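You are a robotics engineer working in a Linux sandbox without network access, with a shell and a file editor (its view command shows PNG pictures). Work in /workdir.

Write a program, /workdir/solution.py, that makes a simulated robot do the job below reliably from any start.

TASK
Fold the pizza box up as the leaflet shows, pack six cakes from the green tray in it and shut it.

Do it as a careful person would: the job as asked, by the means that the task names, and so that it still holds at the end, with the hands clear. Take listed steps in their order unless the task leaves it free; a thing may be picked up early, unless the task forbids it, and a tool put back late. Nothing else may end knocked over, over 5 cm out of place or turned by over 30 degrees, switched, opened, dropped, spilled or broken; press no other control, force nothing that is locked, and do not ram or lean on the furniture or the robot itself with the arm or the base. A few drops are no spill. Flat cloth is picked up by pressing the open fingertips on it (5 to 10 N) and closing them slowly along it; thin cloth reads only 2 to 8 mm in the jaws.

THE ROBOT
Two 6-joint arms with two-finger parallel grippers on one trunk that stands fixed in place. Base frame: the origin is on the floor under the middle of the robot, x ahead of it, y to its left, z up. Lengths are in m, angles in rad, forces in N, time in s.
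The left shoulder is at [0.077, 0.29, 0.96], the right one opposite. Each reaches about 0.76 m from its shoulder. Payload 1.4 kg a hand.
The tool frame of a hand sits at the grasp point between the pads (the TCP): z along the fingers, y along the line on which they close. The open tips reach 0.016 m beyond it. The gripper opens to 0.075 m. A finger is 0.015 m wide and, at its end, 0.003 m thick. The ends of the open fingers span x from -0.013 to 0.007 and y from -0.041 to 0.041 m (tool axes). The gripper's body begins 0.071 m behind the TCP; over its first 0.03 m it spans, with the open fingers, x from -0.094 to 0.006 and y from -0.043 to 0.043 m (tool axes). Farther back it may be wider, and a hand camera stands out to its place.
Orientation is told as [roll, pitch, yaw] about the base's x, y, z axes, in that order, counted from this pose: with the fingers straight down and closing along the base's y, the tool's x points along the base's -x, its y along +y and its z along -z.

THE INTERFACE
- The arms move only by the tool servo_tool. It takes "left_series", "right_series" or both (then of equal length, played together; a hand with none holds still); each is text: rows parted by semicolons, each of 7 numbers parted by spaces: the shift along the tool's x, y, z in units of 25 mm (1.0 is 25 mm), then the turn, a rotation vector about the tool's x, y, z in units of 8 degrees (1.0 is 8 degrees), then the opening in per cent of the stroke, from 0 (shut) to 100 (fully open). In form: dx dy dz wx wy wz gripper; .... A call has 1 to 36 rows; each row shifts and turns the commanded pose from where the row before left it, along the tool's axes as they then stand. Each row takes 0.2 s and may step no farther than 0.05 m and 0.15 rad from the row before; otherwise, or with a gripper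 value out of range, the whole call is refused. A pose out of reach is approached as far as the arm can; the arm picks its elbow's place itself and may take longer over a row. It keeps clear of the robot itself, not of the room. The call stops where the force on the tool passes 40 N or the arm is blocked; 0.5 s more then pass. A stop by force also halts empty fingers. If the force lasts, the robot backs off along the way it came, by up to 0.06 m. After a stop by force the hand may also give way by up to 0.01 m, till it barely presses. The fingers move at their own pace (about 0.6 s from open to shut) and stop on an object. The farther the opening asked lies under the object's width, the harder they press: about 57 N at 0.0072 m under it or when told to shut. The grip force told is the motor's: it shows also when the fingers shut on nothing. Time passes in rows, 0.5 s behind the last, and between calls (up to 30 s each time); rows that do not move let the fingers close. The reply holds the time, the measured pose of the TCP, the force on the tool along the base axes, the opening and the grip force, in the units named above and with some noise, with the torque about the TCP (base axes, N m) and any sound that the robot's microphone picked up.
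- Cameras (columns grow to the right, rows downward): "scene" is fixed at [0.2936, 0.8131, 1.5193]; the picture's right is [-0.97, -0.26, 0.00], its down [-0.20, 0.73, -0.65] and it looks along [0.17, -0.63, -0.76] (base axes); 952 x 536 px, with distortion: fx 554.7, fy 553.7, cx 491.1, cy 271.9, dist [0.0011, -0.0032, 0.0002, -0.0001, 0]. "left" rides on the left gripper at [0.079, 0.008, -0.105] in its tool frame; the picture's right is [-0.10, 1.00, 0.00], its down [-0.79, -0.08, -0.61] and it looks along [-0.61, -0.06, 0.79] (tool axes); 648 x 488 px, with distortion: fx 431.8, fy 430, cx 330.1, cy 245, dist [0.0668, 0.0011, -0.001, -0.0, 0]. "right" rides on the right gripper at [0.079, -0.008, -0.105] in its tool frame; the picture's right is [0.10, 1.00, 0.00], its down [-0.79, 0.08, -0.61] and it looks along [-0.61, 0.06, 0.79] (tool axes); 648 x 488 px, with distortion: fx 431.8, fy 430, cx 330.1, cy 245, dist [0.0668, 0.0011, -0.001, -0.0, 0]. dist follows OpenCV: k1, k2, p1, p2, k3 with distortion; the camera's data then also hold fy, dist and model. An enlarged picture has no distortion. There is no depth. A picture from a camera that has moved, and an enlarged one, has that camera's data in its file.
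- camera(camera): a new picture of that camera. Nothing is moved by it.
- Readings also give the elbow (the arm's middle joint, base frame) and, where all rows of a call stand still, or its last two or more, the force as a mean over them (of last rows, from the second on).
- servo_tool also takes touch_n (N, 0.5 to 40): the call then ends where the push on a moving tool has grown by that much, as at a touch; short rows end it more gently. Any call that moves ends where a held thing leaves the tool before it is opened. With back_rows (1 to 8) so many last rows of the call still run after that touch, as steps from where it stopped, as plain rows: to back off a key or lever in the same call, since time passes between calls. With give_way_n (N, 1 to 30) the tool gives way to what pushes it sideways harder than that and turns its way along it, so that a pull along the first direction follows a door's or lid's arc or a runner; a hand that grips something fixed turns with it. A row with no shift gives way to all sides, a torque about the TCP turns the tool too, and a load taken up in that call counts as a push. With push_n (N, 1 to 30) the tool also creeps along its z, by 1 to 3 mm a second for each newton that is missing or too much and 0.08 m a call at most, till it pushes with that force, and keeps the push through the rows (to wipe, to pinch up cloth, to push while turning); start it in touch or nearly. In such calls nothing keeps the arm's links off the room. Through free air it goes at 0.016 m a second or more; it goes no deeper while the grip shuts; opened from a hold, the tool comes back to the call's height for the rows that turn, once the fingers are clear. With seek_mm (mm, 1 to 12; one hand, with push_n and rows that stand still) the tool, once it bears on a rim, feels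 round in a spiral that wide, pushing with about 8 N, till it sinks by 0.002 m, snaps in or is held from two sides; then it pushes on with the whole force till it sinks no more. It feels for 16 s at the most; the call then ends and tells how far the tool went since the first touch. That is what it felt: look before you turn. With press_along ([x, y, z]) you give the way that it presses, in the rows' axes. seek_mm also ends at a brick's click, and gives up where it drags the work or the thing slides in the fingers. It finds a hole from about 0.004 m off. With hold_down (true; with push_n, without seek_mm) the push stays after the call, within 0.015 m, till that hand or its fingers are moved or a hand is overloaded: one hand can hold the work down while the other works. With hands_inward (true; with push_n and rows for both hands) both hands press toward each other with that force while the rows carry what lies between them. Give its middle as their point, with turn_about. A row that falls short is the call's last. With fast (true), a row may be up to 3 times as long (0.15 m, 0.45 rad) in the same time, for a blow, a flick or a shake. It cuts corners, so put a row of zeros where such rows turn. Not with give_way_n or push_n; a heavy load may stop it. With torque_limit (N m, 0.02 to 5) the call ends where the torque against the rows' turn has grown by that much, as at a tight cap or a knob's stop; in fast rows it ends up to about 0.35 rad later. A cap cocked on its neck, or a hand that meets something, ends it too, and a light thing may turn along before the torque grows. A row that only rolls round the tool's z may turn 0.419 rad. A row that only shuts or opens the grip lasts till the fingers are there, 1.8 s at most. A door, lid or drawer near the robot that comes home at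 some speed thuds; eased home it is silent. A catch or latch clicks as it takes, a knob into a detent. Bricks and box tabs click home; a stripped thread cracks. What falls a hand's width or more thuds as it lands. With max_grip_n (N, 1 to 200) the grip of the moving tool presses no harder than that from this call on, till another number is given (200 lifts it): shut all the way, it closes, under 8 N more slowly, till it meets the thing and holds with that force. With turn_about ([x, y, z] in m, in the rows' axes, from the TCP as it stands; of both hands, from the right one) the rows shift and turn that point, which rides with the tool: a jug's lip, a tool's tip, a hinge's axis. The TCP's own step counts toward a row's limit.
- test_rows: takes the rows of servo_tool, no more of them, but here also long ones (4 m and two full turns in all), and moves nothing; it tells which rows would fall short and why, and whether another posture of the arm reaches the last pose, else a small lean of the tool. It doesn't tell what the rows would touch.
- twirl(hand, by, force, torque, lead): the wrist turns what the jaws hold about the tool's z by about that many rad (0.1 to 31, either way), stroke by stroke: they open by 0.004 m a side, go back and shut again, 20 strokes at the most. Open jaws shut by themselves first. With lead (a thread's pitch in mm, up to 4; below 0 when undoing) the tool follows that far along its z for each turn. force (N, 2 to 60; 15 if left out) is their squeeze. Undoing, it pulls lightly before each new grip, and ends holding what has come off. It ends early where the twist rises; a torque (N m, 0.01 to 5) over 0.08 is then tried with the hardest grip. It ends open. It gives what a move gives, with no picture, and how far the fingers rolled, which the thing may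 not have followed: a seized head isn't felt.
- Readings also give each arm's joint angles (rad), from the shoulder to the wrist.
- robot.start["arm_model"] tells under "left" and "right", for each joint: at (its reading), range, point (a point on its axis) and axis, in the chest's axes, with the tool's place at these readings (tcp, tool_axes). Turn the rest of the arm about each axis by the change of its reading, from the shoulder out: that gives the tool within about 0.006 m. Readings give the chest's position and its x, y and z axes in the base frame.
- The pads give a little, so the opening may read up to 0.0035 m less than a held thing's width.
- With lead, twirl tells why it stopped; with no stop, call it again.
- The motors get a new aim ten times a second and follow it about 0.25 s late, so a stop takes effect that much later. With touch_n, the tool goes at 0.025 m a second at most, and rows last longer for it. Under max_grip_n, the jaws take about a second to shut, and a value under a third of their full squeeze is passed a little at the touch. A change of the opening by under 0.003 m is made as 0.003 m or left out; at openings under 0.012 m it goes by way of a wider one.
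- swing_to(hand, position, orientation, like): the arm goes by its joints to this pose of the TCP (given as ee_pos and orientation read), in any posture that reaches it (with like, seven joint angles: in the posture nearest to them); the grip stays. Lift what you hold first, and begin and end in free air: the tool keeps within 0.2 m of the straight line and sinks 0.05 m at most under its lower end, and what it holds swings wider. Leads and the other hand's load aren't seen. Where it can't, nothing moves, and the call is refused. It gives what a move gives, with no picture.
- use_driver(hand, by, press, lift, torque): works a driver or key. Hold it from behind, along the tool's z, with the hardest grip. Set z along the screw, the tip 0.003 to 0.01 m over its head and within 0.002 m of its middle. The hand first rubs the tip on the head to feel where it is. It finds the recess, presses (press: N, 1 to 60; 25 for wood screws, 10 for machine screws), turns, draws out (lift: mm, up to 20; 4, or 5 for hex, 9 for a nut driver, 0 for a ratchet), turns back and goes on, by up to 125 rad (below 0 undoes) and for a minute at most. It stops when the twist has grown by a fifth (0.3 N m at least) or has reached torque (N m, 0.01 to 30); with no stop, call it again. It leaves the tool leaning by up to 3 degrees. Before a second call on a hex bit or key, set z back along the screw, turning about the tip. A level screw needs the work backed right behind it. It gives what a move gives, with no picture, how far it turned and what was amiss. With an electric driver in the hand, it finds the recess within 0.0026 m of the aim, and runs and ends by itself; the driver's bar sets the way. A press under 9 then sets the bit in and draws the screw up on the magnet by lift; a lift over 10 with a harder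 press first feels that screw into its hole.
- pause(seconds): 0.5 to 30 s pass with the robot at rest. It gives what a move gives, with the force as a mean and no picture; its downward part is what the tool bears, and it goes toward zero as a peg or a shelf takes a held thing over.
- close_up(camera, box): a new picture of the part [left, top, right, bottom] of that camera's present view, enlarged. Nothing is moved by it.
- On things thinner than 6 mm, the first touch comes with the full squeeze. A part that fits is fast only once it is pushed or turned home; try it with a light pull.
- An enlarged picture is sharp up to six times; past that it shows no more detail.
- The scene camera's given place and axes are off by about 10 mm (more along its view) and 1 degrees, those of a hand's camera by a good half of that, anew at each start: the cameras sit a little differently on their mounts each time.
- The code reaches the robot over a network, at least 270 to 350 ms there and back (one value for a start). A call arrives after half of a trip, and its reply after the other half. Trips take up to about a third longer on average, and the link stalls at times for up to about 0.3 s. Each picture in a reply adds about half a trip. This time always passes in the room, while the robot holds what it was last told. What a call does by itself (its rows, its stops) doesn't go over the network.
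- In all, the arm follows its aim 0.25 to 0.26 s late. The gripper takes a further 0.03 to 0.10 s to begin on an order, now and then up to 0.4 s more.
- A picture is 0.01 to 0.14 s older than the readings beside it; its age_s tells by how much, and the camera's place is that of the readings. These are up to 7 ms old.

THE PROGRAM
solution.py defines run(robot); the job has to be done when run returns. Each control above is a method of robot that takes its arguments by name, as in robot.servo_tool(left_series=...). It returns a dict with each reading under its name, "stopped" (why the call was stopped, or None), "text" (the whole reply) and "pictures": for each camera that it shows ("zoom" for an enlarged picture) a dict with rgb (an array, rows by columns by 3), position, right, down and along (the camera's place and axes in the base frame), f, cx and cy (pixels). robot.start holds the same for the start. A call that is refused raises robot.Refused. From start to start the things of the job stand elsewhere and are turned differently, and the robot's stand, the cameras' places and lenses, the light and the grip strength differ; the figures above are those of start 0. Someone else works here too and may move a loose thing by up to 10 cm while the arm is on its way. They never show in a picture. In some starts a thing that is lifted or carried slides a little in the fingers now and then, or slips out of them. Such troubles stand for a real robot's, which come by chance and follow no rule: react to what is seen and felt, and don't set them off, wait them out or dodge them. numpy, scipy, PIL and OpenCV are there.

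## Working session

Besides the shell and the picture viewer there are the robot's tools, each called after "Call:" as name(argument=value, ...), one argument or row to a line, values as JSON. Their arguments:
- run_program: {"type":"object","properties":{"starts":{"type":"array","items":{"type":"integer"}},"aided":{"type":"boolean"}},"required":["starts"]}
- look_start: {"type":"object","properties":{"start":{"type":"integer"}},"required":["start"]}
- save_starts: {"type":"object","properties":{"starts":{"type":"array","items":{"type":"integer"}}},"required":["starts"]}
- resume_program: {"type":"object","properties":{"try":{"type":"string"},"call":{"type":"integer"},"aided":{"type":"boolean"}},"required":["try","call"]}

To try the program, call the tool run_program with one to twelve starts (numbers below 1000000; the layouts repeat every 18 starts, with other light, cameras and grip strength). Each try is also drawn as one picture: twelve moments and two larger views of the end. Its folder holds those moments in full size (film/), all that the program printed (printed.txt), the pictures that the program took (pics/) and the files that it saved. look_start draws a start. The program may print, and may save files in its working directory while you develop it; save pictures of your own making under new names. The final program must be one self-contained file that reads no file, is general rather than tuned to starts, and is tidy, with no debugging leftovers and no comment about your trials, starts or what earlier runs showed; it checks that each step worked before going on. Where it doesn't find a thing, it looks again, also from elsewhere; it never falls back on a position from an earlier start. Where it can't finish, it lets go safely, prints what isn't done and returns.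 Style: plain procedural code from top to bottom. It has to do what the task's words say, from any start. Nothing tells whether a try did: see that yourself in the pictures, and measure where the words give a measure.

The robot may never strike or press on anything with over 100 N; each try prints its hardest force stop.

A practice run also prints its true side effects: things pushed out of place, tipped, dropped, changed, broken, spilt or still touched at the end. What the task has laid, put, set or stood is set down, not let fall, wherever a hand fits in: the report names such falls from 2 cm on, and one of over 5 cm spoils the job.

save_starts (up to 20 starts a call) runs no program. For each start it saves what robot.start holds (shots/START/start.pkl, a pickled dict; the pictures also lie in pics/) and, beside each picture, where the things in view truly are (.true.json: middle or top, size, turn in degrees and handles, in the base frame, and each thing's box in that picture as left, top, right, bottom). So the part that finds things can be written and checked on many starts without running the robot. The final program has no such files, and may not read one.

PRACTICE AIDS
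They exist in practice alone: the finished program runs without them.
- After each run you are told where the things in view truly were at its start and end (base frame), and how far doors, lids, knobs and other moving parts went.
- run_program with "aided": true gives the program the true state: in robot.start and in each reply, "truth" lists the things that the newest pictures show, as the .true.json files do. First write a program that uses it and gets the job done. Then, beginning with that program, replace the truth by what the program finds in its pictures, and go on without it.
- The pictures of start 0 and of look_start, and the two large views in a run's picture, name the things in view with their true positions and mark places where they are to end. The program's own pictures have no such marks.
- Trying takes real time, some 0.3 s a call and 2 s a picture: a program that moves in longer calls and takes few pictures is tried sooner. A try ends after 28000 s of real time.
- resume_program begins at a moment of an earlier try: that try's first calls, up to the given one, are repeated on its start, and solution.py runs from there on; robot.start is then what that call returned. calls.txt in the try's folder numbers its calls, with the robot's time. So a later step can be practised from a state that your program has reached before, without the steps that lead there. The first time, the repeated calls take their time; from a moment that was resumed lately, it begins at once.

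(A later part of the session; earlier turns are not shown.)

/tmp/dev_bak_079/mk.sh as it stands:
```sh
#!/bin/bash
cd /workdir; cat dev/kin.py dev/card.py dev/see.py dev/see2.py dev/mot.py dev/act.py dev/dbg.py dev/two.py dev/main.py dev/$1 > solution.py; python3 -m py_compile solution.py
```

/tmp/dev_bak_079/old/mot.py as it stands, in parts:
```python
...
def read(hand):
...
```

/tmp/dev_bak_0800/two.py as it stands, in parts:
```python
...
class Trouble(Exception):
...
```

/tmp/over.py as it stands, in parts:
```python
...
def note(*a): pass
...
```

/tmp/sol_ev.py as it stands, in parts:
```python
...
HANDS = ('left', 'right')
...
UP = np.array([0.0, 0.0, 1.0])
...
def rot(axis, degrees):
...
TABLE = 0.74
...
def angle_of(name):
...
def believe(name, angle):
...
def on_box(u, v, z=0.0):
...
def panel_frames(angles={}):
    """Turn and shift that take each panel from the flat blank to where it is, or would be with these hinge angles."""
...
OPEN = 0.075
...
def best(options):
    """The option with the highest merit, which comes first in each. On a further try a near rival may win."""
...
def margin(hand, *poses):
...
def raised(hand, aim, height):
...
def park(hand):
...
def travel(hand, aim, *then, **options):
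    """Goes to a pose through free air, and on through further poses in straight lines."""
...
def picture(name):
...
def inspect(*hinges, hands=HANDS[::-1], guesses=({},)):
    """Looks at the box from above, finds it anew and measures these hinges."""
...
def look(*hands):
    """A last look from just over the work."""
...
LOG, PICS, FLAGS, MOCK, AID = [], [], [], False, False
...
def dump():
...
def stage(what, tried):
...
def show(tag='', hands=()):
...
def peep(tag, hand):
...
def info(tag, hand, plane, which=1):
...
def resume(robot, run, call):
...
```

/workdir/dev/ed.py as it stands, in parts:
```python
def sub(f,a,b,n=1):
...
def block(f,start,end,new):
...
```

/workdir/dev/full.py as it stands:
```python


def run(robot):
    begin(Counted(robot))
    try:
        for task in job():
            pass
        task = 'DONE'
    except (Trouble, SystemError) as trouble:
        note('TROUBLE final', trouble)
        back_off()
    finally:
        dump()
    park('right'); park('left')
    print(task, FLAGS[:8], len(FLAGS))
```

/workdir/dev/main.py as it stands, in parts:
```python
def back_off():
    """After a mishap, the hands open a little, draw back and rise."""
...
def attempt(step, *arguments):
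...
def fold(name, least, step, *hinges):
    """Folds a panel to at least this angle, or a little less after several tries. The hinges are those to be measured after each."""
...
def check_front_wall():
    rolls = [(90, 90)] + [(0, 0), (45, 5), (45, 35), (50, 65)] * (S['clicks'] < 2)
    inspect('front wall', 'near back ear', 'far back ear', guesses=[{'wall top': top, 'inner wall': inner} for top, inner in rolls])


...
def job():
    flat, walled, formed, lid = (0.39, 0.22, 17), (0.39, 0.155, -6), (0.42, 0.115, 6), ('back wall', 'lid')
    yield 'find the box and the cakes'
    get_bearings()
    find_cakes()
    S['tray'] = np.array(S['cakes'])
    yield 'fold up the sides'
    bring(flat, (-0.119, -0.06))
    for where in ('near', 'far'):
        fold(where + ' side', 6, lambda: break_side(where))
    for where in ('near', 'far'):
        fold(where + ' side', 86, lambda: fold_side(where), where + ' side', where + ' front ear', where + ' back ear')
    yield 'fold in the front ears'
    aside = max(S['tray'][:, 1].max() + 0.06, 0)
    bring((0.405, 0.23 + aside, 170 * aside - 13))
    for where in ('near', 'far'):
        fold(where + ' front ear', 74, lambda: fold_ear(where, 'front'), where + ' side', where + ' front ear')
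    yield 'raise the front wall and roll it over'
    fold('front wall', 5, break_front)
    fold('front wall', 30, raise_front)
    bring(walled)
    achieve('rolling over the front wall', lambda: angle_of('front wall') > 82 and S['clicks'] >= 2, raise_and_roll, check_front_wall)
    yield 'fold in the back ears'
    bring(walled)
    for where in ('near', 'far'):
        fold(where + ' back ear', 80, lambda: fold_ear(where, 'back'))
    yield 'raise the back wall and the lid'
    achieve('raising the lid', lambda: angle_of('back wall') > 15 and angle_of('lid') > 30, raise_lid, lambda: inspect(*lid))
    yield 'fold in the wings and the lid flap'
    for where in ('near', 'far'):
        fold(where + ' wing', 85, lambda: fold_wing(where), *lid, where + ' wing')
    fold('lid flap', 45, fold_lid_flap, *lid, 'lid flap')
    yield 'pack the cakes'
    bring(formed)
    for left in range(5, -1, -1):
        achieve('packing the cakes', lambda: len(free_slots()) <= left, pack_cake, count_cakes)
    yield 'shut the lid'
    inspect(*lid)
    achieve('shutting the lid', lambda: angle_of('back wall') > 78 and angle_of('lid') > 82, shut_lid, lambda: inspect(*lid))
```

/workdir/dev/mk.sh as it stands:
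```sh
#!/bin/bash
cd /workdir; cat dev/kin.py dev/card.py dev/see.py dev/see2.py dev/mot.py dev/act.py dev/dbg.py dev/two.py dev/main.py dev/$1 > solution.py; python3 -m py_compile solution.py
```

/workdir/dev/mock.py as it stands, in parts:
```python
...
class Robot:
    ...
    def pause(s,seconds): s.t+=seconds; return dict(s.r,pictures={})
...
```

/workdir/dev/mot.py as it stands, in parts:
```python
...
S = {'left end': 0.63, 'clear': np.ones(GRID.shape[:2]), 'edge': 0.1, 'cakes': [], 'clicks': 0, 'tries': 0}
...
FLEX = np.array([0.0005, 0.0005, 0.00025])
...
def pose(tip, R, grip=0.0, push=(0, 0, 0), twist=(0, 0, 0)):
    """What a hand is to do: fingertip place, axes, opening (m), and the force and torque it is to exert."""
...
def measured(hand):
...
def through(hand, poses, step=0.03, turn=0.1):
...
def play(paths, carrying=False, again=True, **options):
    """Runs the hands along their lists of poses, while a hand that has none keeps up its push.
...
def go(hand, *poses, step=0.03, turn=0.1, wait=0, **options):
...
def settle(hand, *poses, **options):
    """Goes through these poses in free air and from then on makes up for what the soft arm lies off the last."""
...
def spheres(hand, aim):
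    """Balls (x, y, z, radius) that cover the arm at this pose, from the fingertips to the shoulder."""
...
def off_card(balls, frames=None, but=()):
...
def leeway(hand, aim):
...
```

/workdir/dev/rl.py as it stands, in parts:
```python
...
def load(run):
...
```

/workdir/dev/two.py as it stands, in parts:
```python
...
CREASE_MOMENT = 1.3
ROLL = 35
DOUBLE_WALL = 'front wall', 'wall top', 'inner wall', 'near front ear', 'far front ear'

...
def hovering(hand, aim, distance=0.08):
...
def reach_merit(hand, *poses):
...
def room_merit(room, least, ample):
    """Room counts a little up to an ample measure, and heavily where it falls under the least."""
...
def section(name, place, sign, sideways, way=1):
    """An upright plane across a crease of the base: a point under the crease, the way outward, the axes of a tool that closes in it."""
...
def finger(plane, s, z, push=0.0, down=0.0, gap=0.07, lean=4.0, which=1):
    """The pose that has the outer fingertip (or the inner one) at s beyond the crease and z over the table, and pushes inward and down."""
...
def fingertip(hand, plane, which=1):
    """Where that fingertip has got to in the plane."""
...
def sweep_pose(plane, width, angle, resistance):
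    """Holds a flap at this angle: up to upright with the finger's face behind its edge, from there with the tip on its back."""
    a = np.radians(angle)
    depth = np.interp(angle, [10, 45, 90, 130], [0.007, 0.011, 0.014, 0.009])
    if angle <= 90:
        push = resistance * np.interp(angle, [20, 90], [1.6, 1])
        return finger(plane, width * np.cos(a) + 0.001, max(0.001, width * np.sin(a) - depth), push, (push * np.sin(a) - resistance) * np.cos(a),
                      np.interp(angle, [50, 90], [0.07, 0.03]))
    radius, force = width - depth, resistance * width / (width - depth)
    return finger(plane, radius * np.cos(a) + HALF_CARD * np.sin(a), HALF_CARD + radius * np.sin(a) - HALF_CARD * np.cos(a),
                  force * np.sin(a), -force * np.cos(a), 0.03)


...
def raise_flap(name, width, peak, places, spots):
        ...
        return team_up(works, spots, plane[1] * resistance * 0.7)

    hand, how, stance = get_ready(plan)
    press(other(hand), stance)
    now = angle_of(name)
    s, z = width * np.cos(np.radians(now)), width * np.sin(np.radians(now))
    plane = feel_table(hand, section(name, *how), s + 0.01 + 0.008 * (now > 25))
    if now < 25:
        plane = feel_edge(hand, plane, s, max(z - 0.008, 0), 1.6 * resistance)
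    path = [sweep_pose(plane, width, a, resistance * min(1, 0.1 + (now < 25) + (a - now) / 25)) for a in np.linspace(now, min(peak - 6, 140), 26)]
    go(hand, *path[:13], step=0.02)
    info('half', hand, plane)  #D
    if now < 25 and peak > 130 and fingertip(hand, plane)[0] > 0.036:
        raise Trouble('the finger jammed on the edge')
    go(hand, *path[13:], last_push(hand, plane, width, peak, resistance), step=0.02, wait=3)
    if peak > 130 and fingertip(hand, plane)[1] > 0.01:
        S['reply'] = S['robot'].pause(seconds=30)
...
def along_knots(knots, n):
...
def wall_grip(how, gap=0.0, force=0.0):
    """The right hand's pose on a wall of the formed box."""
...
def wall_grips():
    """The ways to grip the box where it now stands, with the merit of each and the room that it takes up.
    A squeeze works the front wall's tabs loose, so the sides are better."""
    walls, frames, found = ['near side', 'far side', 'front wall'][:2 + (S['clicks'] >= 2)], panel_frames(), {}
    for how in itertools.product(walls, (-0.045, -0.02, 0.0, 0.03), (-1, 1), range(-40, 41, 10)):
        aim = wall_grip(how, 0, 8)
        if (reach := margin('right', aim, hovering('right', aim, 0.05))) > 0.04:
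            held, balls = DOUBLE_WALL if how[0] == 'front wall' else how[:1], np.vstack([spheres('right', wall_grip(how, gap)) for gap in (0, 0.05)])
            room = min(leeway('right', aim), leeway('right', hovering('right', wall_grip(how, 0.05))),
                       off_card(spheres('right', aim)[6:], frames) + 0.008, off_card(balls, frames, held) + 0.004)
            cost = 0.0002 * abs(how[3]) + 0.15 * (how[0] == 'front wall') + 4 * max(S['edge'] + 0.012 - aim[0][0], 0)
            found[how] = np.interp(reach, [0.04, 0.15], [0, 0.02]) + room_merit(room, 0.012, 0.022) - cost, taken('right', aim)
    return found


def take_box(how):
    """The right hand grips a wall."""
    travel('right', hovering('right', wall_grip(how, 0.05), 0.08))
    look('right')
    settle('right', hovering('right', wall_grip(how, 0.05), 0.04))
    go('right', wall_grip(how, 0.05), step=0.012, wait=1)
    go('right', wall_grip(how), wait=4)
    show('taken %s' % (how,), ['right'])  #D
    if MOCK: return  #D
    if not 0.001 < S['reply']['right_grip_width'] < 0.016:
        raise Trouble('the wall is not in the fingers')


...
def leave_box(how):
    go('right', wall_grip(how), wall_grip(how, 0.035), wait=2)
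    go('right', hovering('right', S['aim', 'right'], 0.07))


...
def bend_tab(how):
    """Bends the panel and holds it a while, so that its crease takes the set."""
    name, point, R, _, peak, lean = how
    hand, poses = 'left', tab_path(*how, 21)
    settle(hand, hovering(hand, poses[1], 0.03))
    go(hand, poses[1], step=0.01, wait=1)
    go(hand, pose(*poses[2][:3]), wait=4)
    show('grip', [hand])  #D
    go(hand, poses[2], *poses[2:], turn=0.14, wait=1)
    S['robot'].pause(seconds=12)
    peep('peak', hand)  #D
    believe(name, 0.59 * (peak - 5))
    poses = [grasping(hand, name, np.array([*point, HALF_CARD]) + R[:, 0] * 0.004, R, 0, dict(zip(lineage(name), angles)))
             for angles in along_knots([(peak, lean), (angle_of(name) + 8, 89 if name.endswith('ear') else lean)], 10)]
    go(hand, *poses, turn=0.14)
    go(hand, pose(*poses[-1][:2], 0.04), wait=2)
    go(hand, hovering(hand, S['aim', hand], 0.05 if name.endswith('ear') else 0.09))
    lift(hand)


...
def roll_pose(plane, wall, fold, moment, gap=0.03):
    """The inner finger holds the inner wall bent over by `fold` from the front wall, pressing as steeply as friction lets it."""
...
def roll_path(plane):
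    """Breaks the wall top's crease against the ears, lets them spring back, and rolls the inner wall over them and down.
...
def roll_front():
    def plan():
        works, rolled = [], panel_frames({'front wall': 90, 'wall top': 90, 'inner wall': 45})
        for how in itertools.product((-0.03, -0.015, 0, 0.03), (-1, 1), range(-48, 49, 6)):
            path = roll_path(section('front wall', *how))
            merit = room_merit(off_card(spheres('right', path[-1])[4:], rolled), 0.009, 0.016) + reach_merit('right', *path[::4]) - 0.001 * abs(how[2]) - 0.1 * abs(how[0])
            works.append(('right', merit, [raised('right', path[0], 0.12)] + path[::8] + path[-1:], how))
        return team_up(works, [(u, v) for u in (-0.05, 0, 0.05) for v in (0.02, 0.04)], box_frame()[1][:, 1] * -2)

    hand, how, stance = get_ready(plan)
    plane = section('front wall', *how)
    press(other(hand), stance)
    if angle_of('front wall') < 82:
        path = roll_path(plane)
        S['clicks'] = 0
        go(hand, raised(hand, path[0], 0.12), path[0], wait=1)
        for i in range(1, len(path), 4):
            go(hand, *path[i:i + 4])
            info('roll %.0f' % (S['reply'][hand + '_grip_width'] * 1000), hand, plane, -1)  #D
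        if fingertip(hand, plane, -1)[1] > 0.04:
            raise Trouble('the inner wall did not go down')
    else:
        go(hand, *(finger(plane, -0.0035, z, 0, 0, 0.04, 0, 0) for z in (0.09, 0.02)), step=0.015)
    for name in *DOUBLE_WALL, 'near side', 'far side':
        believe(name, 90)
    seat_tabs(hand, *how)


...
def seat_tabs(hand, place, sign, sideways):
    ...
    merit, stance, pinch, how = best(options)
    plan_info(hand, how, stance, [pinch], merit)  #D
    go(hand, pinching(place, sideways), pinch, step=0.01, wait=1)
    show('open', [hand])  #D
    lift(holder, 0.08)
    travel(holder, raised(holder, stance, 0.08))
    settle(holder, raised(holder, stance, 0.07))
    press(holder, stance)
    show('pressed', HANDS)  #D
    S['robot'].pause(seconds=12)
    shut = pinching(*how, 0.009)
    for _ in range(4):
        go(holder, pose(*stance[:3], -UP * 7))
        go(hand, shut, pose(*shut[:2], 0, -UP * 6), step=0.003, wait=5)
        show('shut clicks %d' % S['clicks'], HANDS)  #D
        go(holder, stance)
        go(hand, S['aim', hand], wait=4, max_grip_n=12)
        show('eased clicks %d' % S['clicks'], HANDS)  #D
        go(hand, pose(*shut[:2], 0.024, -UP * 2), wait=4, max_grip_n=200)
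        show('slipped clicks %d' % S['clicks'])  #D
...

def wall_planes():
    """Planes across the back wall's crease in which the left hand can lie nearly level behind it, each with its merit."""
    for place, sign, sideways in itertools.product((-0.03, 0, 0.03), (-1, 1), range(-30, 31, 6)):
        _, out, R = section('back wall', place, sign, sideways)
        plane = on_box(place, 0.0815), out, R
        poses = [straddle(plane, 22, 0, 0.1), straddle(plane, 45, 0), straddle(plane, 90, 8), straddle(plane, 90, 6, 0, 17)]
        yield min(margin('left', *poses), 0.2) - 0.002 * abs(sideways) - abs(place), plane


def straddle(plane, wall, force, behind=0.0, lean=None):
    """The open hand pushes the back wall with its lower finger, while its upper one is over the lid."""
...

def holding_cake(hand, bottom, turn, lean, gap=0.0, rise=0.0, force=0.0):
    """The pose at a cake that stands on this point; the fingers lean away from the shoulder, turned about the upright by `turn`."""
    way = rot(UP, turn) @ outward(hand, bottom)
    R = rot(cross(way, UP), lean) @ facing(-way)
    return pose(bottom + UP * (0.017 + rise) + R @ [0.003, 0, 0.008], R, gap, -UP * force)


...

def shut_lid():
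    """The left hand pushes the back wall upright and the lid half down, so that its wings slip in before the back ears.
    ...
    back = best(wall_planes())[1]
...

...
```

View /tmp/a.png

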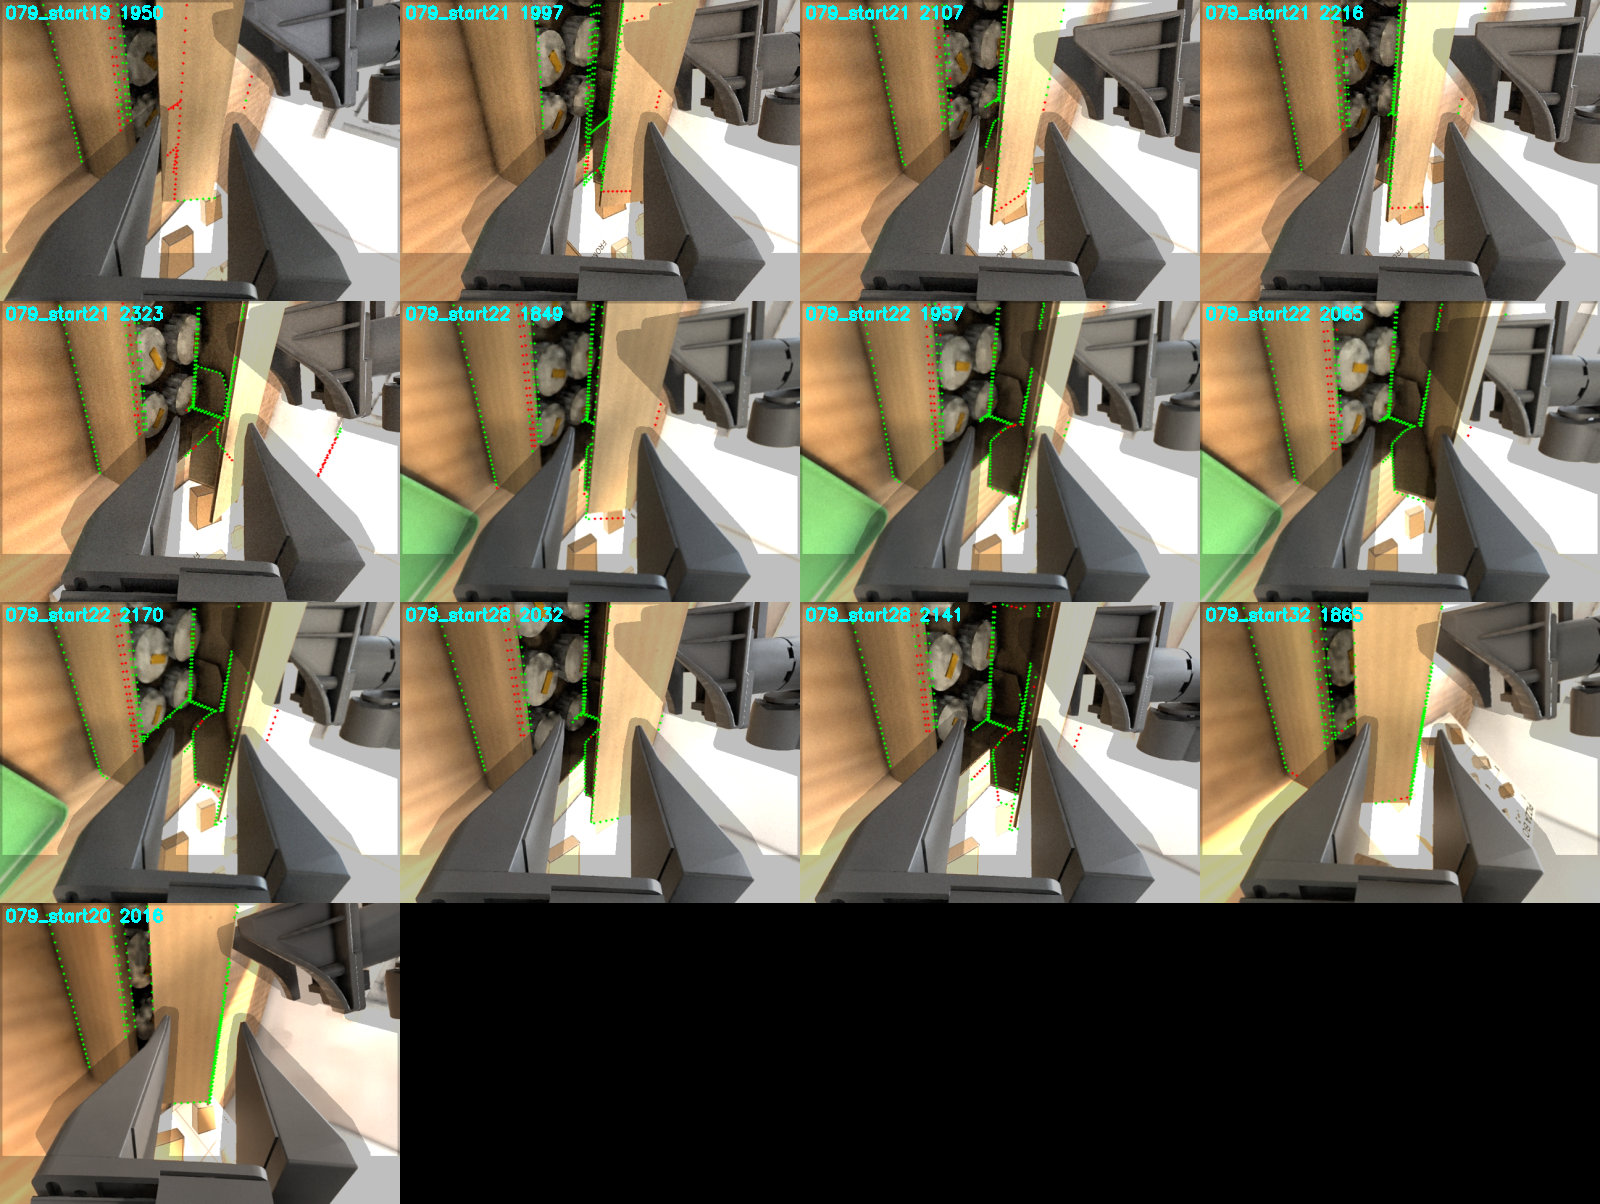

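```bash
cd /workdir; cat dev/ed.py; cat > /tmp/e1.py <<'E'
exec(open('/workdir/dev/ed.py').read())
f='two.py'
# vertical approach to walls
sub(f,"margin('right', aim, hovering('right', aim, 0.05))) > 0.04","margin('right', aim, raised('right', aim, 0.075))) > 0.04")
sub(f,"leeway('right', hovering('right', wall_grip(how, 0.05))),","leeway('right', raised('right', wall_grip(how, 0.05), 0.11)),")
sub(f,"""    travel('right', hovering('right', wall_grip(how, 0.05), 0.08))
    look('right')
    settle('right', hovering('right', wall_grip(how, 0.05), 0.04))
""","""    travel('right', raised('right', wall_grip(how, 0.05), 0.11), wait=2)
    look('right')
    settle('right', raised('right', wall_grip(how, 0.05), 0.072))
""")
sub(f,"go('right', hovering('right', S['aim', 'right'], 0.07))","go('right', raised('right', S['aim', 'right'], 0.09))")
# front wall sweep
sub(f,"push = resistance * np.interp(angle, [20, 90], [1.6, 1])","push = resistance + np.interp(angle, [20, 90], [min(resistance, 2.5), 0])")
sub(f,"max(z - 0.008, 0), 1.6 * resistance)","max(z - 0.015, 0), resistance + 2.5)")
# roll
sub(f,"""        works, rolled = [], panel_frames({'front wall': 90, 'wall top': 90, 'inner wall': 45})
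        for how in itertools.product((-0.03, -0.015, 0, 0.03), (-1, 1), range(-48, 49, 6)):
            path = roll_path(section('front wall', *how))
            merit = room_merit(off_card(spheres('right', path[-1])[4:], rolled), 0.009, 0.016) + reach_merit('right', *path[::4]) - 0.001 * abs(how[2]) - 0.1 * abs(how[0])
""","""        works, shapes = [], [panel_frames({'front wall': 90, 'wall top': top, 'inner wall': inner}) for top, inner in ((66, 10), (90, 45))]
        for how in itertools.product((-0.045, -0.03, -0.015, 0, 0.03), (-1, 1), range(-48, 49, 6)):
            plane = section('front wall', *how)
            path = roll_path(plane)
            room = min(off_card(spheres('right', aim)[4:], shape) for aim, shape in zip((roll_pose(plane, 90, 76, 0), path[-1]), shapes))
            merit = room_merit(room, 0.009, 0.016) + reach_merit('right', *path[::4]) - 0.001 * abs(how[2]) - 0.1 * abs(how[0])
""")
sub(f,"if angle_of('front wall') < 82:","if angle_of('front wall') < 72:")
sub(f,"""    show('pressed', HANDS)  #D
""","""    show('pressed', HANDS)  #D
    if measured(holder)[0][2] < TABLE + 0.03:
        raise Trouble('the front wall is not up')
""")
# grip check in bend_tab
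sub(f,"""    peep('peak', hand)  #D
""","""    peep('peak', hand)  #D
    if MOCK: S['reply'][hand + '_grip_width'] = 0.002  #D
    if S['reply'][hand + '_grip_width'] < 0.001:
        raise Trouble(f'the {name} is not in the fingers')
""")
block(f,"def wall_planes():","def holding_cake(","")
s=open('/workdir/dev/two.py').read()
s=s[:s.index('def shut_lid():')]+'''def straddle(plane, s, z, lean, push=0.0, gap=OPEN):
    """The open hand lies behind the lid with its lower fingertip at this place. As it stands up, it rolls, to keep its wrist in reach."""
    tip, R, *rest = finger(plane, s, z, push, 0.1 * push, gap, lean)
    lower, T = plane[0] + plane[1] * s + UP * z, rot(R[:, 2], np.interp(lean, [32, 60], [35, 0]))
    return lower + T @ (tip - lower), T @ R, *rest


def tucking(plane, rise, flap, push=0.0, down=0.0, radius=0.027):
    """One fingertip lies near the end of the lid, which rises by this angle; the other one holds the flap at its angle to the lid."""
    lid, flap = np.exp(1j * np.radians([rise, rise - flap]))
    upper, lower = lid * (0.13 + 0.0015j), lid * 0.1533 + flap * (radius + 0.0015j)
    return finger(plane, lower.real - 0.163, lower.imag + 0.0525, push, down, abs(lower - upper), -np.angle(lower - upper, True))


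def shutting_planes():
    """The planes across the back wall and the front wall in which the left and the right hand work best."""
    backs, fronts = [], []
    for place, sign, sideways in itertools.product((-0.03, 0, 0.03), (-1, 1), range(-30, 31, 6)):
        back, front = (on_box(place, 0.0815), *section('back wall', place, sign, sideways)[1:]), section('front wall', place, sign, sideways)
        poses = [straddle(back, *knot) for knot in ((0.15, 0.02, 68), (0.04, 0.035, 73), (0.002, 0.044, 70, 8), (0.002, 0.044, 46, 9))]
        backs.append((min(margin('left', *poses), 0.2) - 0.002 * abs(sideways) - abs(place), back))
        poses = [tucking(front, *knot) for knot in ((38, 75, 0, 0, 0.06), (22, 45), (10, 115, 9), (0, 20))] + [finger(front, 0.002, 0.03, 7, 0, 0, 38)]
        fronts.append((min(margin('right', *poses), 0.2) - 0.003 * abs(sideways) - 3 * abs(place), front))
    return best(backs)[1], best(fronts)[1]


def push_up(back, front):
    """The left hand pushes the lid up with its upper finger till the lower one reaches the back wall, and that wall upright.
    It then leans the lid down, so that the wings slip in before the back ears. The right hand backs the box meanwhile."""
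    def backing(s, z, push=0.0):
        return finger(front, s, z, push, 0.2 * push, 0, 38)

    travel('right', backing(0.03, 0.1))
    settle('right', backing(0.012, 0.03))
    travel('left', straddle(back, 0.16, 0.05, 60, 0, 0.06))
    settle('left', straddle(back, 0.145, 0.018, 68, 0, 0.06))
    go('right', backing(0.002, 0.03), step=0.006)
    knots = [(0.145, 0.018, 68, 0, 0.06), (0.11, 0.018, 68, 0.5, 0.06), (0.072, 0.028, 70, 2, OPEN), (0.04, 0.036, 73, 3, OPEN),
             (0.017, 0.042, 75, 4.5, OPEN), (0.002, 0.044, 70, 8, OPEN), (0.002, 0.044, 46, 8, OPEN)]
    for ends in zip(knots, knots[1:]):
        steps = along_knots(ends, 8)
        play({'left': [straddle(back, *step) for step in steps], 'right': [backing(0.002, 0.03, max(step[3] - 1, 0)) for step in steps]})
        if not MOCK: picture('right'); info('up %s' % np.round(fingertip('left', back) * 1000), 'right', front)  #D
        if fingertip('right', front)[0] > 0.022:
            raise Trouble('the box slides away')
    S['robot'].pause(seconds=10)
    play({'left': through('left', [straddle(back, 0.002, 0.044, 45, 0.5)]), 'right': through('right', [backing(0.002, 0.03)])})
    go('right', backing(0.05, 0.04), backing(0.07, 0.13), step=0.015)


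def tuck_flap(back, front):
    """The right hand takes the lid down with one finger, bends the flap in with the other and carries it down behind the front wall,
    while the left one backs the box. Then it presses the lid home."""
    def move(*knots):
        """Returns by how much the hands have come less near to each other than they should, and how far the right one is too high."""
        steps = along_knots(knots, 7 * len(knots) - 6) + [knots[-1]] * 2
        play({'right': [tucking(front, *step) for step in steps], 'left': [straddle(back, 0.002, 0.044, 45, 0.5 + 0.9 * step[2]) for step in steps]})
        lag = np.array([front[1], UP]) @ (measured('right')[0] - S['aim', 'right'][0] - FLEX * S['aim', 'right'][3][:3])
        lag += [fingertip('left', back)[0] - 0.002, 0]
        if not MOCK: picture('right'); info('tuck %s lag %s %s' % (knots[-1][:2], np.round(lag * 1000), np.round(fingertip('left', back) * 1000)), 'right', front)  #D
        return lag

    def reach(knot, tolerance):
        for _ in range(3):
            if (abs(lag := move(knot)) < tolerance).all():
                break
            S['trim', 'right'] = S['trim', 'right'] - np.clip(0.8 * lag, -0.008, 0.008) @ [front[1], UP]

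    over, onto, bent = (42, 70, 0, 0, 0.055), (22, 48, 0, 1, 0.032), (22, 115, 8, 2, 0.027)
    go('right', hovering('right', tucking(front, *over), 0.03))
    settle('right', tucking(front, *over))
    move(over, (30, 55, 0, 0.5, 0.045), onto)
    reach(onto, 0.004)
    move(onto, (22, 65, 1, 1.5, 0.027), (22, 90, 6, 2, 0.027), bent)
    reach(bent, 0.005)
    move(bent, (9, 112, 8, 4, 0.027))
    move((9, 112, 8, 4, 0.027), (9, 85, 1, 2, 0.027), (8, 30, 0, 1.5, 0.04))
    S['trim', 'right'] = np.zeros(3)
    go('left', straddle(back, 0.012, 0.044, 50), straddle(back, 0.09, 0.06, 55))
    home = finger(front, -0.036, 0.054, 0, 2, 0.07, 10, -1)
    go('right', finger(front, -0.036, 0.074, 0, 1.5, 0.07, 10, -1), home, step=0.006, wait=1)
    for _ in range(3):
        peep('home', 'right')  #D
        if (high := fingertip('right', front, -1)[1] - 0.054) < 0.003:
            break
        S['trim', 'right'] = S['trim', 'right'] - UP * min(high, 0.008)
        go('right', home, wait=2)
    S['robot'].pause(seconds=10)
    go('right', pose(*home[:3]), raised('right', home, 0.13), step=0.015)


def shut_lid():
    planes = shutting_planes()
    push_up(*planes)
    tuck_flap(*planes)
    for name in 'back wall', 'lid', 'lid flap':
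        believe(name, 90)
'''
s=s.replace("ROLL = 35\n","")
open('/workdir/dev/two.py','w').write(s)
f='main.py'
sub(f,"angle_of('front wall') > 82 and","angle_of('front wall') > 72 and")
sub(f,"[(0, 0), (45, 5), (45, 35), (50, 65)]","[(0, 0), (25, 0), (45, 5), (45, 35), (50, 65)]")
sub(f,"fold(where + ' side', 6,","fold(where + ' side', 5,")
sub(f,"' back ear', 80,","' back ear', 68,")
sub(f,"' wing', 85,","' wing', 60,")
sub(f,"angle_of('back wall') > 78 and angle_of('lid') > 82","angle_of('back wall') > 75 and angle_of('back wall') + angle_of('lid') > 170")
E
python3 /tmp/e1.py; cat > dev/res.py <<'E'


def run(robot):
    import glob
    S['limit'] = 9999
    for f in sorted(glob.glob('/workdir/runs/0[789]*_start*/dbg.txt') + glob.glob('/workdir/runs/1*_start*/dbg.txt')):
        for m in re.finditer(r'=== (.*) try \d t=(\d+) call (\d+)', open(f).read()):
            if abs(int(m[2]) - robot.start['time']) < 0.51 and 'resumed' not in open(f).read(40):
                r = [l for l in pickle.load(open(f.replace('dbg.txt', 'log.pkl'), 'rb'))['LOG'] if l[0].get('call') == int(m[3])][0][0]
                if np.allclose(r['right_ee_pos'], robot.start['right_ee_pos'], atol=0.003): found = f.split('/')[-2], int(m[3])
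    resume(robot, *found)
    try:
        tail()
        task = 'DONE'
    except Trouble as trouble:
        note('TROUBLE final', trouble); task = 'FAILED'
        back_off()
    finally:
        dump()
    park('right'); park('left')
    print(task, FLAGS[:8], len(FLAGS))
E
cat > dev/t_shut.py <<'E'


def tail():
    lid = 'back wall', 'lid'
    for w in 'near wing', 'far wing': believe(w, 92)
    stage('shut', 0)
    attempt(shut_lid); inspect(*lid)
E
sed -i 's#dev/$1 >#$(for f in "$@"; do echo dev/$f; done) >#' dev/mk.sh; sh dev/mk.sh full.py; grep -H '=== shutting the lid try 0' runs/079*/dbg.txt | cut -c1-80; cat dev/scan.py
```

```text
def sub(f,a,b,n=1):
    f='/workdir/dev/'+f; s=open(f).read(); assert s.count(a)>=1,(f,a); open(f,'w').write(s.replace(a,b) if n==0 else s.replace(a,b,n))
def block(f,start,end,new):
    f='/workdir/dev/'+f; s=open(f).read(); a=s.index(start); b=s.index(end,a+1) if end else len(s); open(f,'w').write(s[:a]+new+s[b:])
runs/079_start19/dbg.txt:=== shutting the lid try 0 t=1878 call 648 real 2114 cp
runs/079_start20/dbg.txt:=== shutting the lid try 0 t=1943 call 649 real 2181 cp
runs/079_start21/dbg.txt:=== shutting the lid try 0 t=1923 call 624 real 2183 cp
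runs/079_start22/dbg.txt:=== shutting the lid try 0 t=1774 call 593 real 1935 cp
runs/079_start25/dbg.txt:=== shutting the lid try 0 t=1762 call 598 real 2073 cp
runs/079_start27/dbg.txt:=== shutting the lid try 0 t=1834 call 615 real 2024 cp
runs/079_start28/dbg.txt:=== shutting the lid try 0 t=1960 call 661 real 2224 cp
runs/079_start32/dbg.txt:=== shutting the lid try 0 t=1793 call 608 real 2029 cp
runs/079_start35/dbg.txt:=== shutting the lid try 0 t=1829 call 606 real 2001 cp
"""python3 dev/scan.py LAYOUT 'xs' 'ys' 'yaws' steps: merit of each step's plan by box place, with the place's own room"""
import sys,itertools,io,contextlib; sys.path.insert(0,'/workdir/dev')
import numpy as np, mock
from multiprocessing import Pool
class Done(Exception): pass
k=int(sys.argv[1]); G,r=mock.world(k); S,X=G['S'],G['X']
with contextlib.redirect_stdout(io.StringIO()):
    G['begin'](r); G['get_bearings']()
S['tray']=np.array(S['mock cakes'])
def plan_info(hand,how,aim,poses,merit): raise Done(merit,hand[0]+' h%.2f F%.0f'%(G['margin'](G['other'](hand),aim),aim[3][2]),G['margin'](hand,*poses),[x for x in how if isinstance(x,(int,float))] if not isinstance(how[0],str) or 'ear' not in how[0][-4:] or len(how)<6 else [how[3],int(np.degrees(np.arcsin(how[2][1,2])))])
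G['plan_info']=plan_info; G['better_place']=lambda *a:None
N,F='near','far'
ST={'bn':({},lambda:G['break_side'](N)),'bf':({},lambda:G['break_side'](F)),'sn':({'near side':9,'far side':9},lambda:G['fold_side'](N)),'sf':({'near side':87,'far side':9},lambda:G['fold_side'](F))}
A={'near side':92,'far side':92,**{a+b:-42 for a in ('near ','far ') for b in ('front ear','back ear')}}
ST['en']=(dict(A),lambda:G['fold_ear'](N,'front')); A['near front ear']=82; ST['ef']=(dict(A),lambda:G['fold_ear'](F,'front')); A['far front ear']=82
ST['tb']=(dict(A),G['break_front']); A['front wall']=8; ST['rf']=(dict(A),G['raise_front']); A['front wall']=44; ST['ro']=(dict(A),G['roll_front'])
def be(u): G['fold_ear'](F if u>0 else N,'back')
A.update({n:90 for n in ('front wall','wall top','inner wall')}); ST['se']=(dict(A,**{'front wall':90}),lambda:G['seat_tabs']('right',-0.015,1,30)); ST['kn']=(dict(A),lambda:be(-1)); A['near back ear']=90; ST['kf']=(dict(A),lambda:be(1)); A['far back ear']=90; ST['li']=(dict(A),G['raise_lid'])
def one(p):
    out=[]
    for s in sys.argv[5].split(','):
        for n in G['NAMES'][1:]: G['believe'](n,ST[s][0].get(n,0))
        X['box']=np.array([p[0],p[1],np.radians(p[2])])
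        if not out:
            room=G['box_room']()[:2].min()
            if room<float(sys.argv[6] if len(sys.argv)>6 else .005): return
        try: ST[s][1]()
        except Done as d: m,h,mg,how=d.args; out.append('%s %5.2f %s m%.2f %s'%(s,m,h,mg,how[:3]))
        except G['Trouble']: out.append('%s  none     '%s)
    return '%.2f %.2f %3d room%s | '%(*p,np.round(G['box_room']()*1000))+' | '.join(out)
with Pool(2) as P:
    for l in P.imap(one,list(itertools.product(*[eval('['+a+']') for a in sys.argv[2:5]]))):
        if l: print(l,flush=True)
```

```bash
cd /workdir; python3 - <<'E'
exec(open('/workdir/dev/ed.py').read())
sub('two.py',"(42, 70, 0, 0, 0.055), (22, 48, 0, 1, 0.032), (22, 115","(42, 70, 0, 0, 0.06), (22, 42, 0, 1, 0.029), (22, 115")
sub('two.py',"move(over, (30, 55, 0, 0.5, 0.045), onto)","move(over, (24, 52, 0, 1, 0.056), (22, 35, 0, 1, 0.048), onto)")
E
sh dev/mk.sh res.py t_shut.py
```

```text
(no output)
```

Call:
resume_program(
  try="079_start27",
  call=615,
  aided=true,
)

```text
start 27: the program ran to its end; ended at 1990 s after 59 calls; force stops 0; side effects: none; picture: runs/080_start27/film.png
truly, at the start (base frame, m): pizza box middle [0.457, 0.042, 0.741], turned -20.0 degrees; cake middle [0.406, -0.223, 0.758], turned -116.0 degrees; pizza box inside top [0.458, 0.044, 0.743], turned -20.0 degrees; cake middle [0.547, -0.29, 0.758], turned -116.0 degrees; cake middle [0.442, -0.329, 0.758], turned -116.0 degrees; cake middle [0.513, -0.363, 0.758], turned -116.0 degrees; cake middle [0.477, -0.257, 0.758], turned -116.0 degrees; cake middle [0.372, -0.295, 0.758], turned -116.0 degrees; pizza box left front ear middle [0.3, -0.014, 0.741], turned to -0.0 degrees (shut 90.0, open 0.0); pizza box left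 side middle [0.338, 0.086, 0.741], turned to 0.0 degrees (shut 90.0, open 0.0); pizza box front wall middle [0.42, -0.059, 0.741], turned to -0.0 degrees (shut 90.0, open 0.0); pizza box left back ear middle [0.375, 0.186, 0.741], turned to 0.0 degrees (shut 90.0, open 0.0); pizza box wall top middle [0.409, -0.086, 0.741], turned to -0.0 degrees (shut 90.0, open 0.0); pizza box inner wall middle [0.4, -0.112, 0.741], turned to -0.0 degrees (shut 90.0, open 0.0); pizza box back wall middle [0.494, 0.143, 0.741], turned to -0.0 degrees (shut 90.0, open 0.0); green tray middle [0.459, -0.293, 0.747], turned -116.0 degrees
truly, at the end (base frame, m): pizza box middle [0.421, 0.068, 0.741], turned 9.0 degrees; green tray middle [0.459, -0.293, 0.747], turned -116.0 degrees; pizza box left back ear middle [0.336, 0.134, 0.767], turned to 89.5 degrees (shut 90.0, open 0.0); pizza box back wall middle [0.408, 0.15, 0.767], turned to 87.0 degrees (shut 90.0, open 0.0)
truly, parts that move: pizza box left front ear turns from 90 (shut) to 0 (open) degrees: -0 at the start, -75.7 to 139.4 on the way, 89.6 at the end; pizza box left side turns from 90 (shut) to 0 (open) degrees: 0 at the start, -0.1 to 160 on the way, 90.4 at the end; pizza box front wall turns from 90 (shut) to 0 (open) degrees: -0 at the start, -6.9 to 90.6 on the way, 89.5 at the end; pizza box left back ear turns from 90 (shut) to 0 (open) degrees: 0 at the start, -56.7 to 156.6 on the way, 89.5 at the end; pizza box wall top turns from 90 (shut) to 0 (open) degrees: -0 at the start, -0.4 to 98 on the way, 85.3 at the end; pizza box inner wall turns from 90 (shut) to 0 (open) degrees: -0 at the start, -0.2 to 109.6 on the way, 93.9 at the end; pizza box back wall turns from 90 (shut) to 0 (open) degrees: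 -0 at the start, -1.7 to 90.5 on the way, 87 at the end; pizza box right side turns from 90 (shut) to 0 (open) degrees: 0 at the start, 0 to 158.7 on the way, 89.1 at the end
DONE [] 0
```

```bash
cd /workdir; ls -t runs | head -3; cat runs/$(ls -t runs | head -1)/dbg.txt | cut -c1-200
```

```text
080_start27
079_start21
079_start28
resumed shutting the lid 1834.2 1834.5
=== shut try 0 t=1834 call 615 real 1385 cpu 1
TIGHT route left -9
up [109.  16.] [ 3 31] F[1 0] t=1877 box 418,115,6/0 
up [69. 27.] [ 2 31] F[1 0] t=1879 box 418,116,6/0 L=68 BW=27
up [38. 33.] [-1 32] F[2 1] t=1882 box 417,119,6/0 BW=45
up [20. 35.] [-1 32] F[4 1] t=1885 BW=68 L=57
up [ 8. 35.] [-2 33] F[9 3] t=1888 box 416,120,6/0 BW=90
up [ 8. 36.] [-3 33] F[8 2] t=1891 box 416,121,6/1 L=64
tuck (22, 42) lag [ 7. -5.] [ 8. 37.] [ 8 96] F[ 3 -1] t=1916 box 415,118,7/0 BW=86 L=75 NBE=90 FBE=89
tuck (22, 42) lag [ 7. -6.] [ 8. 37.] [ 8 95] F[1 0] t=1918 
tuck (22, 42) lag [ 5. -3.] [ 8. 37.] [ 6 98] F[2 0] t=1920 
tuck (22, 42) lag [ 2. -1.] [ 8. 37.] [  4 100] F[ 1 -1] t=1922 box 415,117,7/0 L=74
tuck (22, 115) lag [-32.   8.] [-4. 41.] [-47  91] F[1 0] t=1928 box 412,100,8/0 LF=147 L=63 BW=83
tuck (22, 115) lag [-32.   8.] [-5. 41.] [-47  91] F[1 0] t=1930 
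tuck (22, 115) lag [-32.   8.] [-5. 42.] [-47  91] F[0 0] t=1932 box 412,99,8/0 
tuck (22, 115) lag [-30.   7.] [-8. 43.] [-43  89] F[0 1] t=1934 box 412,97,8/0 
tuck (9, 112) lag [-22.  -8.] [-15.  46.] [-22  42] F[0 3] t=1938 box 411,92,8/0 LF=150 L=84 BW=88
tuck (8, 30) lag [  4. -14.] [-2. 41.] [34 44] F[1 2] t=1943 box 424,66,10/0 LF=108 L=88
home t=1948 box 422,69,10/0 LF=96 | [ -6 150  88] d[-2  0 -2] r[1 0 0] F[-1 -1  0] g75 | [  0 -81  53] d[ 0 -1  4] r[-1  0  1] F[1 1 7] g69
home t=1949 L=90 | [ -6 150  88] d[-2  0 -2] r[1 0 0] F[-1 -1  0] g75 | [  0 -81  52] d[ 0 -1  3] r[-1  0  1] F[0 1 9] g69
locate ('back wall', 'lid') [-0.18  0.1   0.44  0.55]
  seen [421.  74.  10.] err [2.5 2.5 0.5] BW 87/87 L 89/87 FBE 79/89
```

```bash
cd /workdir; python3 - <<'E'
exec(open('/workdir/dev/ed.py').read())
block('two.py',"def tuck_flap(","    S['trim', 'right'] = np.zeros(3)\n    go('left', straddle(back, 0.012",'''def tuck_flap(back, front):
    """The right hand takes the lid down with one finger, pinches the flap in with the other and carries it down behind the front wall,
    while the left one backs the box. Then it presses the lid home."""
    def move(*knots):
        steps = along_knots(knots, 7 * len(knots) - 6) + [knots[-1]] * 3
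        play({'right': [tucking(front, *step) for step in steps], 'left': [straddle(back, 0.002, 0.044, 45, 0.5 + 0.8 * step[2]) for step in steps]})
        if not MOCK: picture('right'); info('tuck %s d%s g%.0f/%.0f N%.1f %s' % (knots[-1][:2], np.round(np.array([front[1], UP]) @ (measured('right')[0] - S['aim', 'right'][0]) * 1000), S['reply']['right_grip_width'] * 1000, S['aim', 'right'][2] * 1000, S['reply']['right_grip_force'], np.round(fingertip('left', back) * 1000)), 'right', front)  #D

    front = front[0] - front[1] * np.clip(fingertip('left', back)[0] - 0.002, -0.01, 0.01), *front[1:]
    over, onto, bent, down = (42, 70, 0, 0, 0.06), (23, 42, 0, 0.5, 0.029), (22, 116, 2.5, 2, 0.027), (11, 114, 2, 3, 0.027)
    go('right', hovering('right', tucking(front, *over), 0.03))
    settle('right', tucking(front, *over))
    move(over, (25, 52, 0, 0.5, 0.056), (23, 35, 0, 0.5, 0.048), onto)
    move(onto, (23, 65, 1, 1, 0.027), (22, 85, 3, 2, 0.027))
    move((22, 85, 3, 2, 0.027), bent)
    move(bent, down)
    move(down, (11, 90, 0, 2, 0.02), (10, 30, 0, 1.5, 0.03))
''')
E
sh dev/mk.sh res.py t_shut.py
```

```text
(no output)
```

Call:
resume_program(
  try="079_start27",
  call=615,
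  aided=true,
)

```text
start 27: the program ran to its end; ended at 1975 s after 47 calls; force stops 0; side effects: none; picture: runs/081_start27/film.png
truly, at the start (base frame, m): pizza box middle [0.457, 0.042, 0.741], turned -20.0 degrees; cake middle [0.406, -0.223, 0.758], turned -116.0 degrees; pizza box inside top [0.458, 0.044, 0.743], turned -20.0 degrees; cake middle [0.547, -0.29, 0.758], turned -116.0 degrees; cake middle [0.442, -0.329, 0.758], turned -116.0 degrees; cake middle [0.513, -0.363, 0.758], turned -116.0 degrees; cake middle [0.477, -0.257, 0.758], turned -116.0 degrees; cake middle [0.372, -0.295, 0.758], turned -116.0 degrees; pizza box left front ear middle [0.3, -0.014, 0.741], turned to -0.0 degrees (shut 90.0, open 0.0); pizza box left side middle [0.338, 0.086, 0.741], turned to 0.0 degrees (shut 90.0, open 0.0); pizza box front wall middle [0.42, -0.059, 0.741], turned to -0.0 degrees (shut 90.0, open 0.0); pizza box left back ear middle [0.375, 0.186, 0.741], turned to 0.0 degrees (shut 90.0, open 0.0); pizza box wall top middle [0.409, -0.086, 0.741], turned to -0.0 degrees (shut 90.0, open 0.0); pizza box inner wall middle [0.4, -0.112, 0.741], turned to -0.0 degrees (shut 90.0, open 0.0); pizza box back wall middle [0.494, 0.143, 0.741], turned to -0.0 degrees (shut 90.0, open 0.0); green tray middle [0.459, -0.293, 0.747], turned -116.0 degrees
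truly, at the end (base frame, m): green tray middle [0.459, -0.293, 0.747], turned -116.0 degrees; pizza box left back ear middle [0.333, 0.172, 0.767], turned to 89.5 degrees (shut 90.0, open 0.0); pizza box back wall middle [0.405, 0.185, 0.767], turned to 87.6 degrees (shut 90.0, open 0.0)
truly, parts that move: pizza box left front ear turns from 90 (shut) to 0 (open) degrees: -0 at the start, -0 to -0 on the way, -0 at the end; pizza box left side turns from 90 (shut) to 0 (open) degrees: 0 at the start, 0 to 90.4 on the way, 90.4 at the end; pizza box front wall turns from 90 (shut) to 0 (open) degrees: -0 at the start, -0 to 90.5 on the way, 89.5 at the end; pizza box left back ear turns from 90 (shut) to 0 (open) degrees: 0 at the start, 0 to 93.2 on the way, 89.5 at the end; pizza box wall top turns from 90 (shut) to 0 (open) degrees: -0 at the start, -0 to 85.4 on the way, 85.4 at the end; pizza box inner wall turns from 90 (shut) to 0 (open) degrees: -0 at the start, -0 to 94 on the way, 93.7 at the end; pizza box back wall turns from 90 (shut) to 0 (open) degrees: -0 at the start, -0 to 90.5 on the way, 87.6 at the end; pizza box left lid wing turns from 90 (shut) to 0 (open) degrees: 92 at the start, 91.2 to 92 on the way, 91.2 at the end
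DONE [] 0
```

```bash
cd /workdir; cat runs/$(ls -t runs | head -1)/dbg.txt | cut -c1-200
```

```text
resumed shutting the lid 1834.2 1834.5
=== shut try 0 t=1834 call 615 real 1 cpu 1
TIGHT route left -9
up [109.  16.] [ 3 31] F[2 0] t=1876 
up [69. 27.] [ 2 31] F[1 1] t=1879 box 418,115,6/0 L=68 BW=27
up [38. 33.] [-1 31] F[3 0] t=1882 box 417,119,6/0 BW=45 FBE=86
up [20. 34.] [-1 32] F[5 2] t=1885 BW=67 L=57 FBE=88
up [ 8. 35.] [-2 32] F[9 2] t=1888 box 416,120,6/0 BW=90 FBE=90
up [ 8. 36.] [-3 32] F[10  2] t=1891 box 416,121,6/1 L=64
tuck (23, 42) d[ 1. -2.] g50/50 N0.0 [ 8. 37.] [  7 101] F[2 0] t=1916 box 415,118,6/0 BW=85 L=73 NBE=90
tuck (22, 85) d[  0. -11.] g38/39 N0.9 [ 6. 38.] [-6 76] F[1 0] t=1921 box 415,116,6/0 LF=88 L=77
tuck (22, 116) d[  8. -14.] g28/29 N1.2 [ 6. 38.] [-12  70] F[3 1] t=1925 box 414,116,6/0 LF=106 L=79
tuck (11, 114) d[ 3. -6.] g28/30 N0.2 [ 6. 38.] [-14  50] F[4 6] t=1928 box 414,117,6/0 LF=112 BW=87 L=85
tuck (10, 30) d[ -0. -10.] g53/52 N0.1 [ 5. 39.] [17 60] F[2 0] t=1933 box 416,104,8/0 LF=91
home t=1938 box 416,103,8/0 LF=86 L=94 | [ -5 149  89] d[-1 -1 -2] r[0 1 0] F[-2  0  1] g75 | [ -9 -65  47] d[-9  8 -3] r[1 1 2] F[-1  0  3] g70
locate ('back wall', 'lid') [0.78 0.81]
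  seen [412. 110.   8.] err [-1.1  3.8  0.3] BW 89/88 L 91/94 FBE 79/90
```

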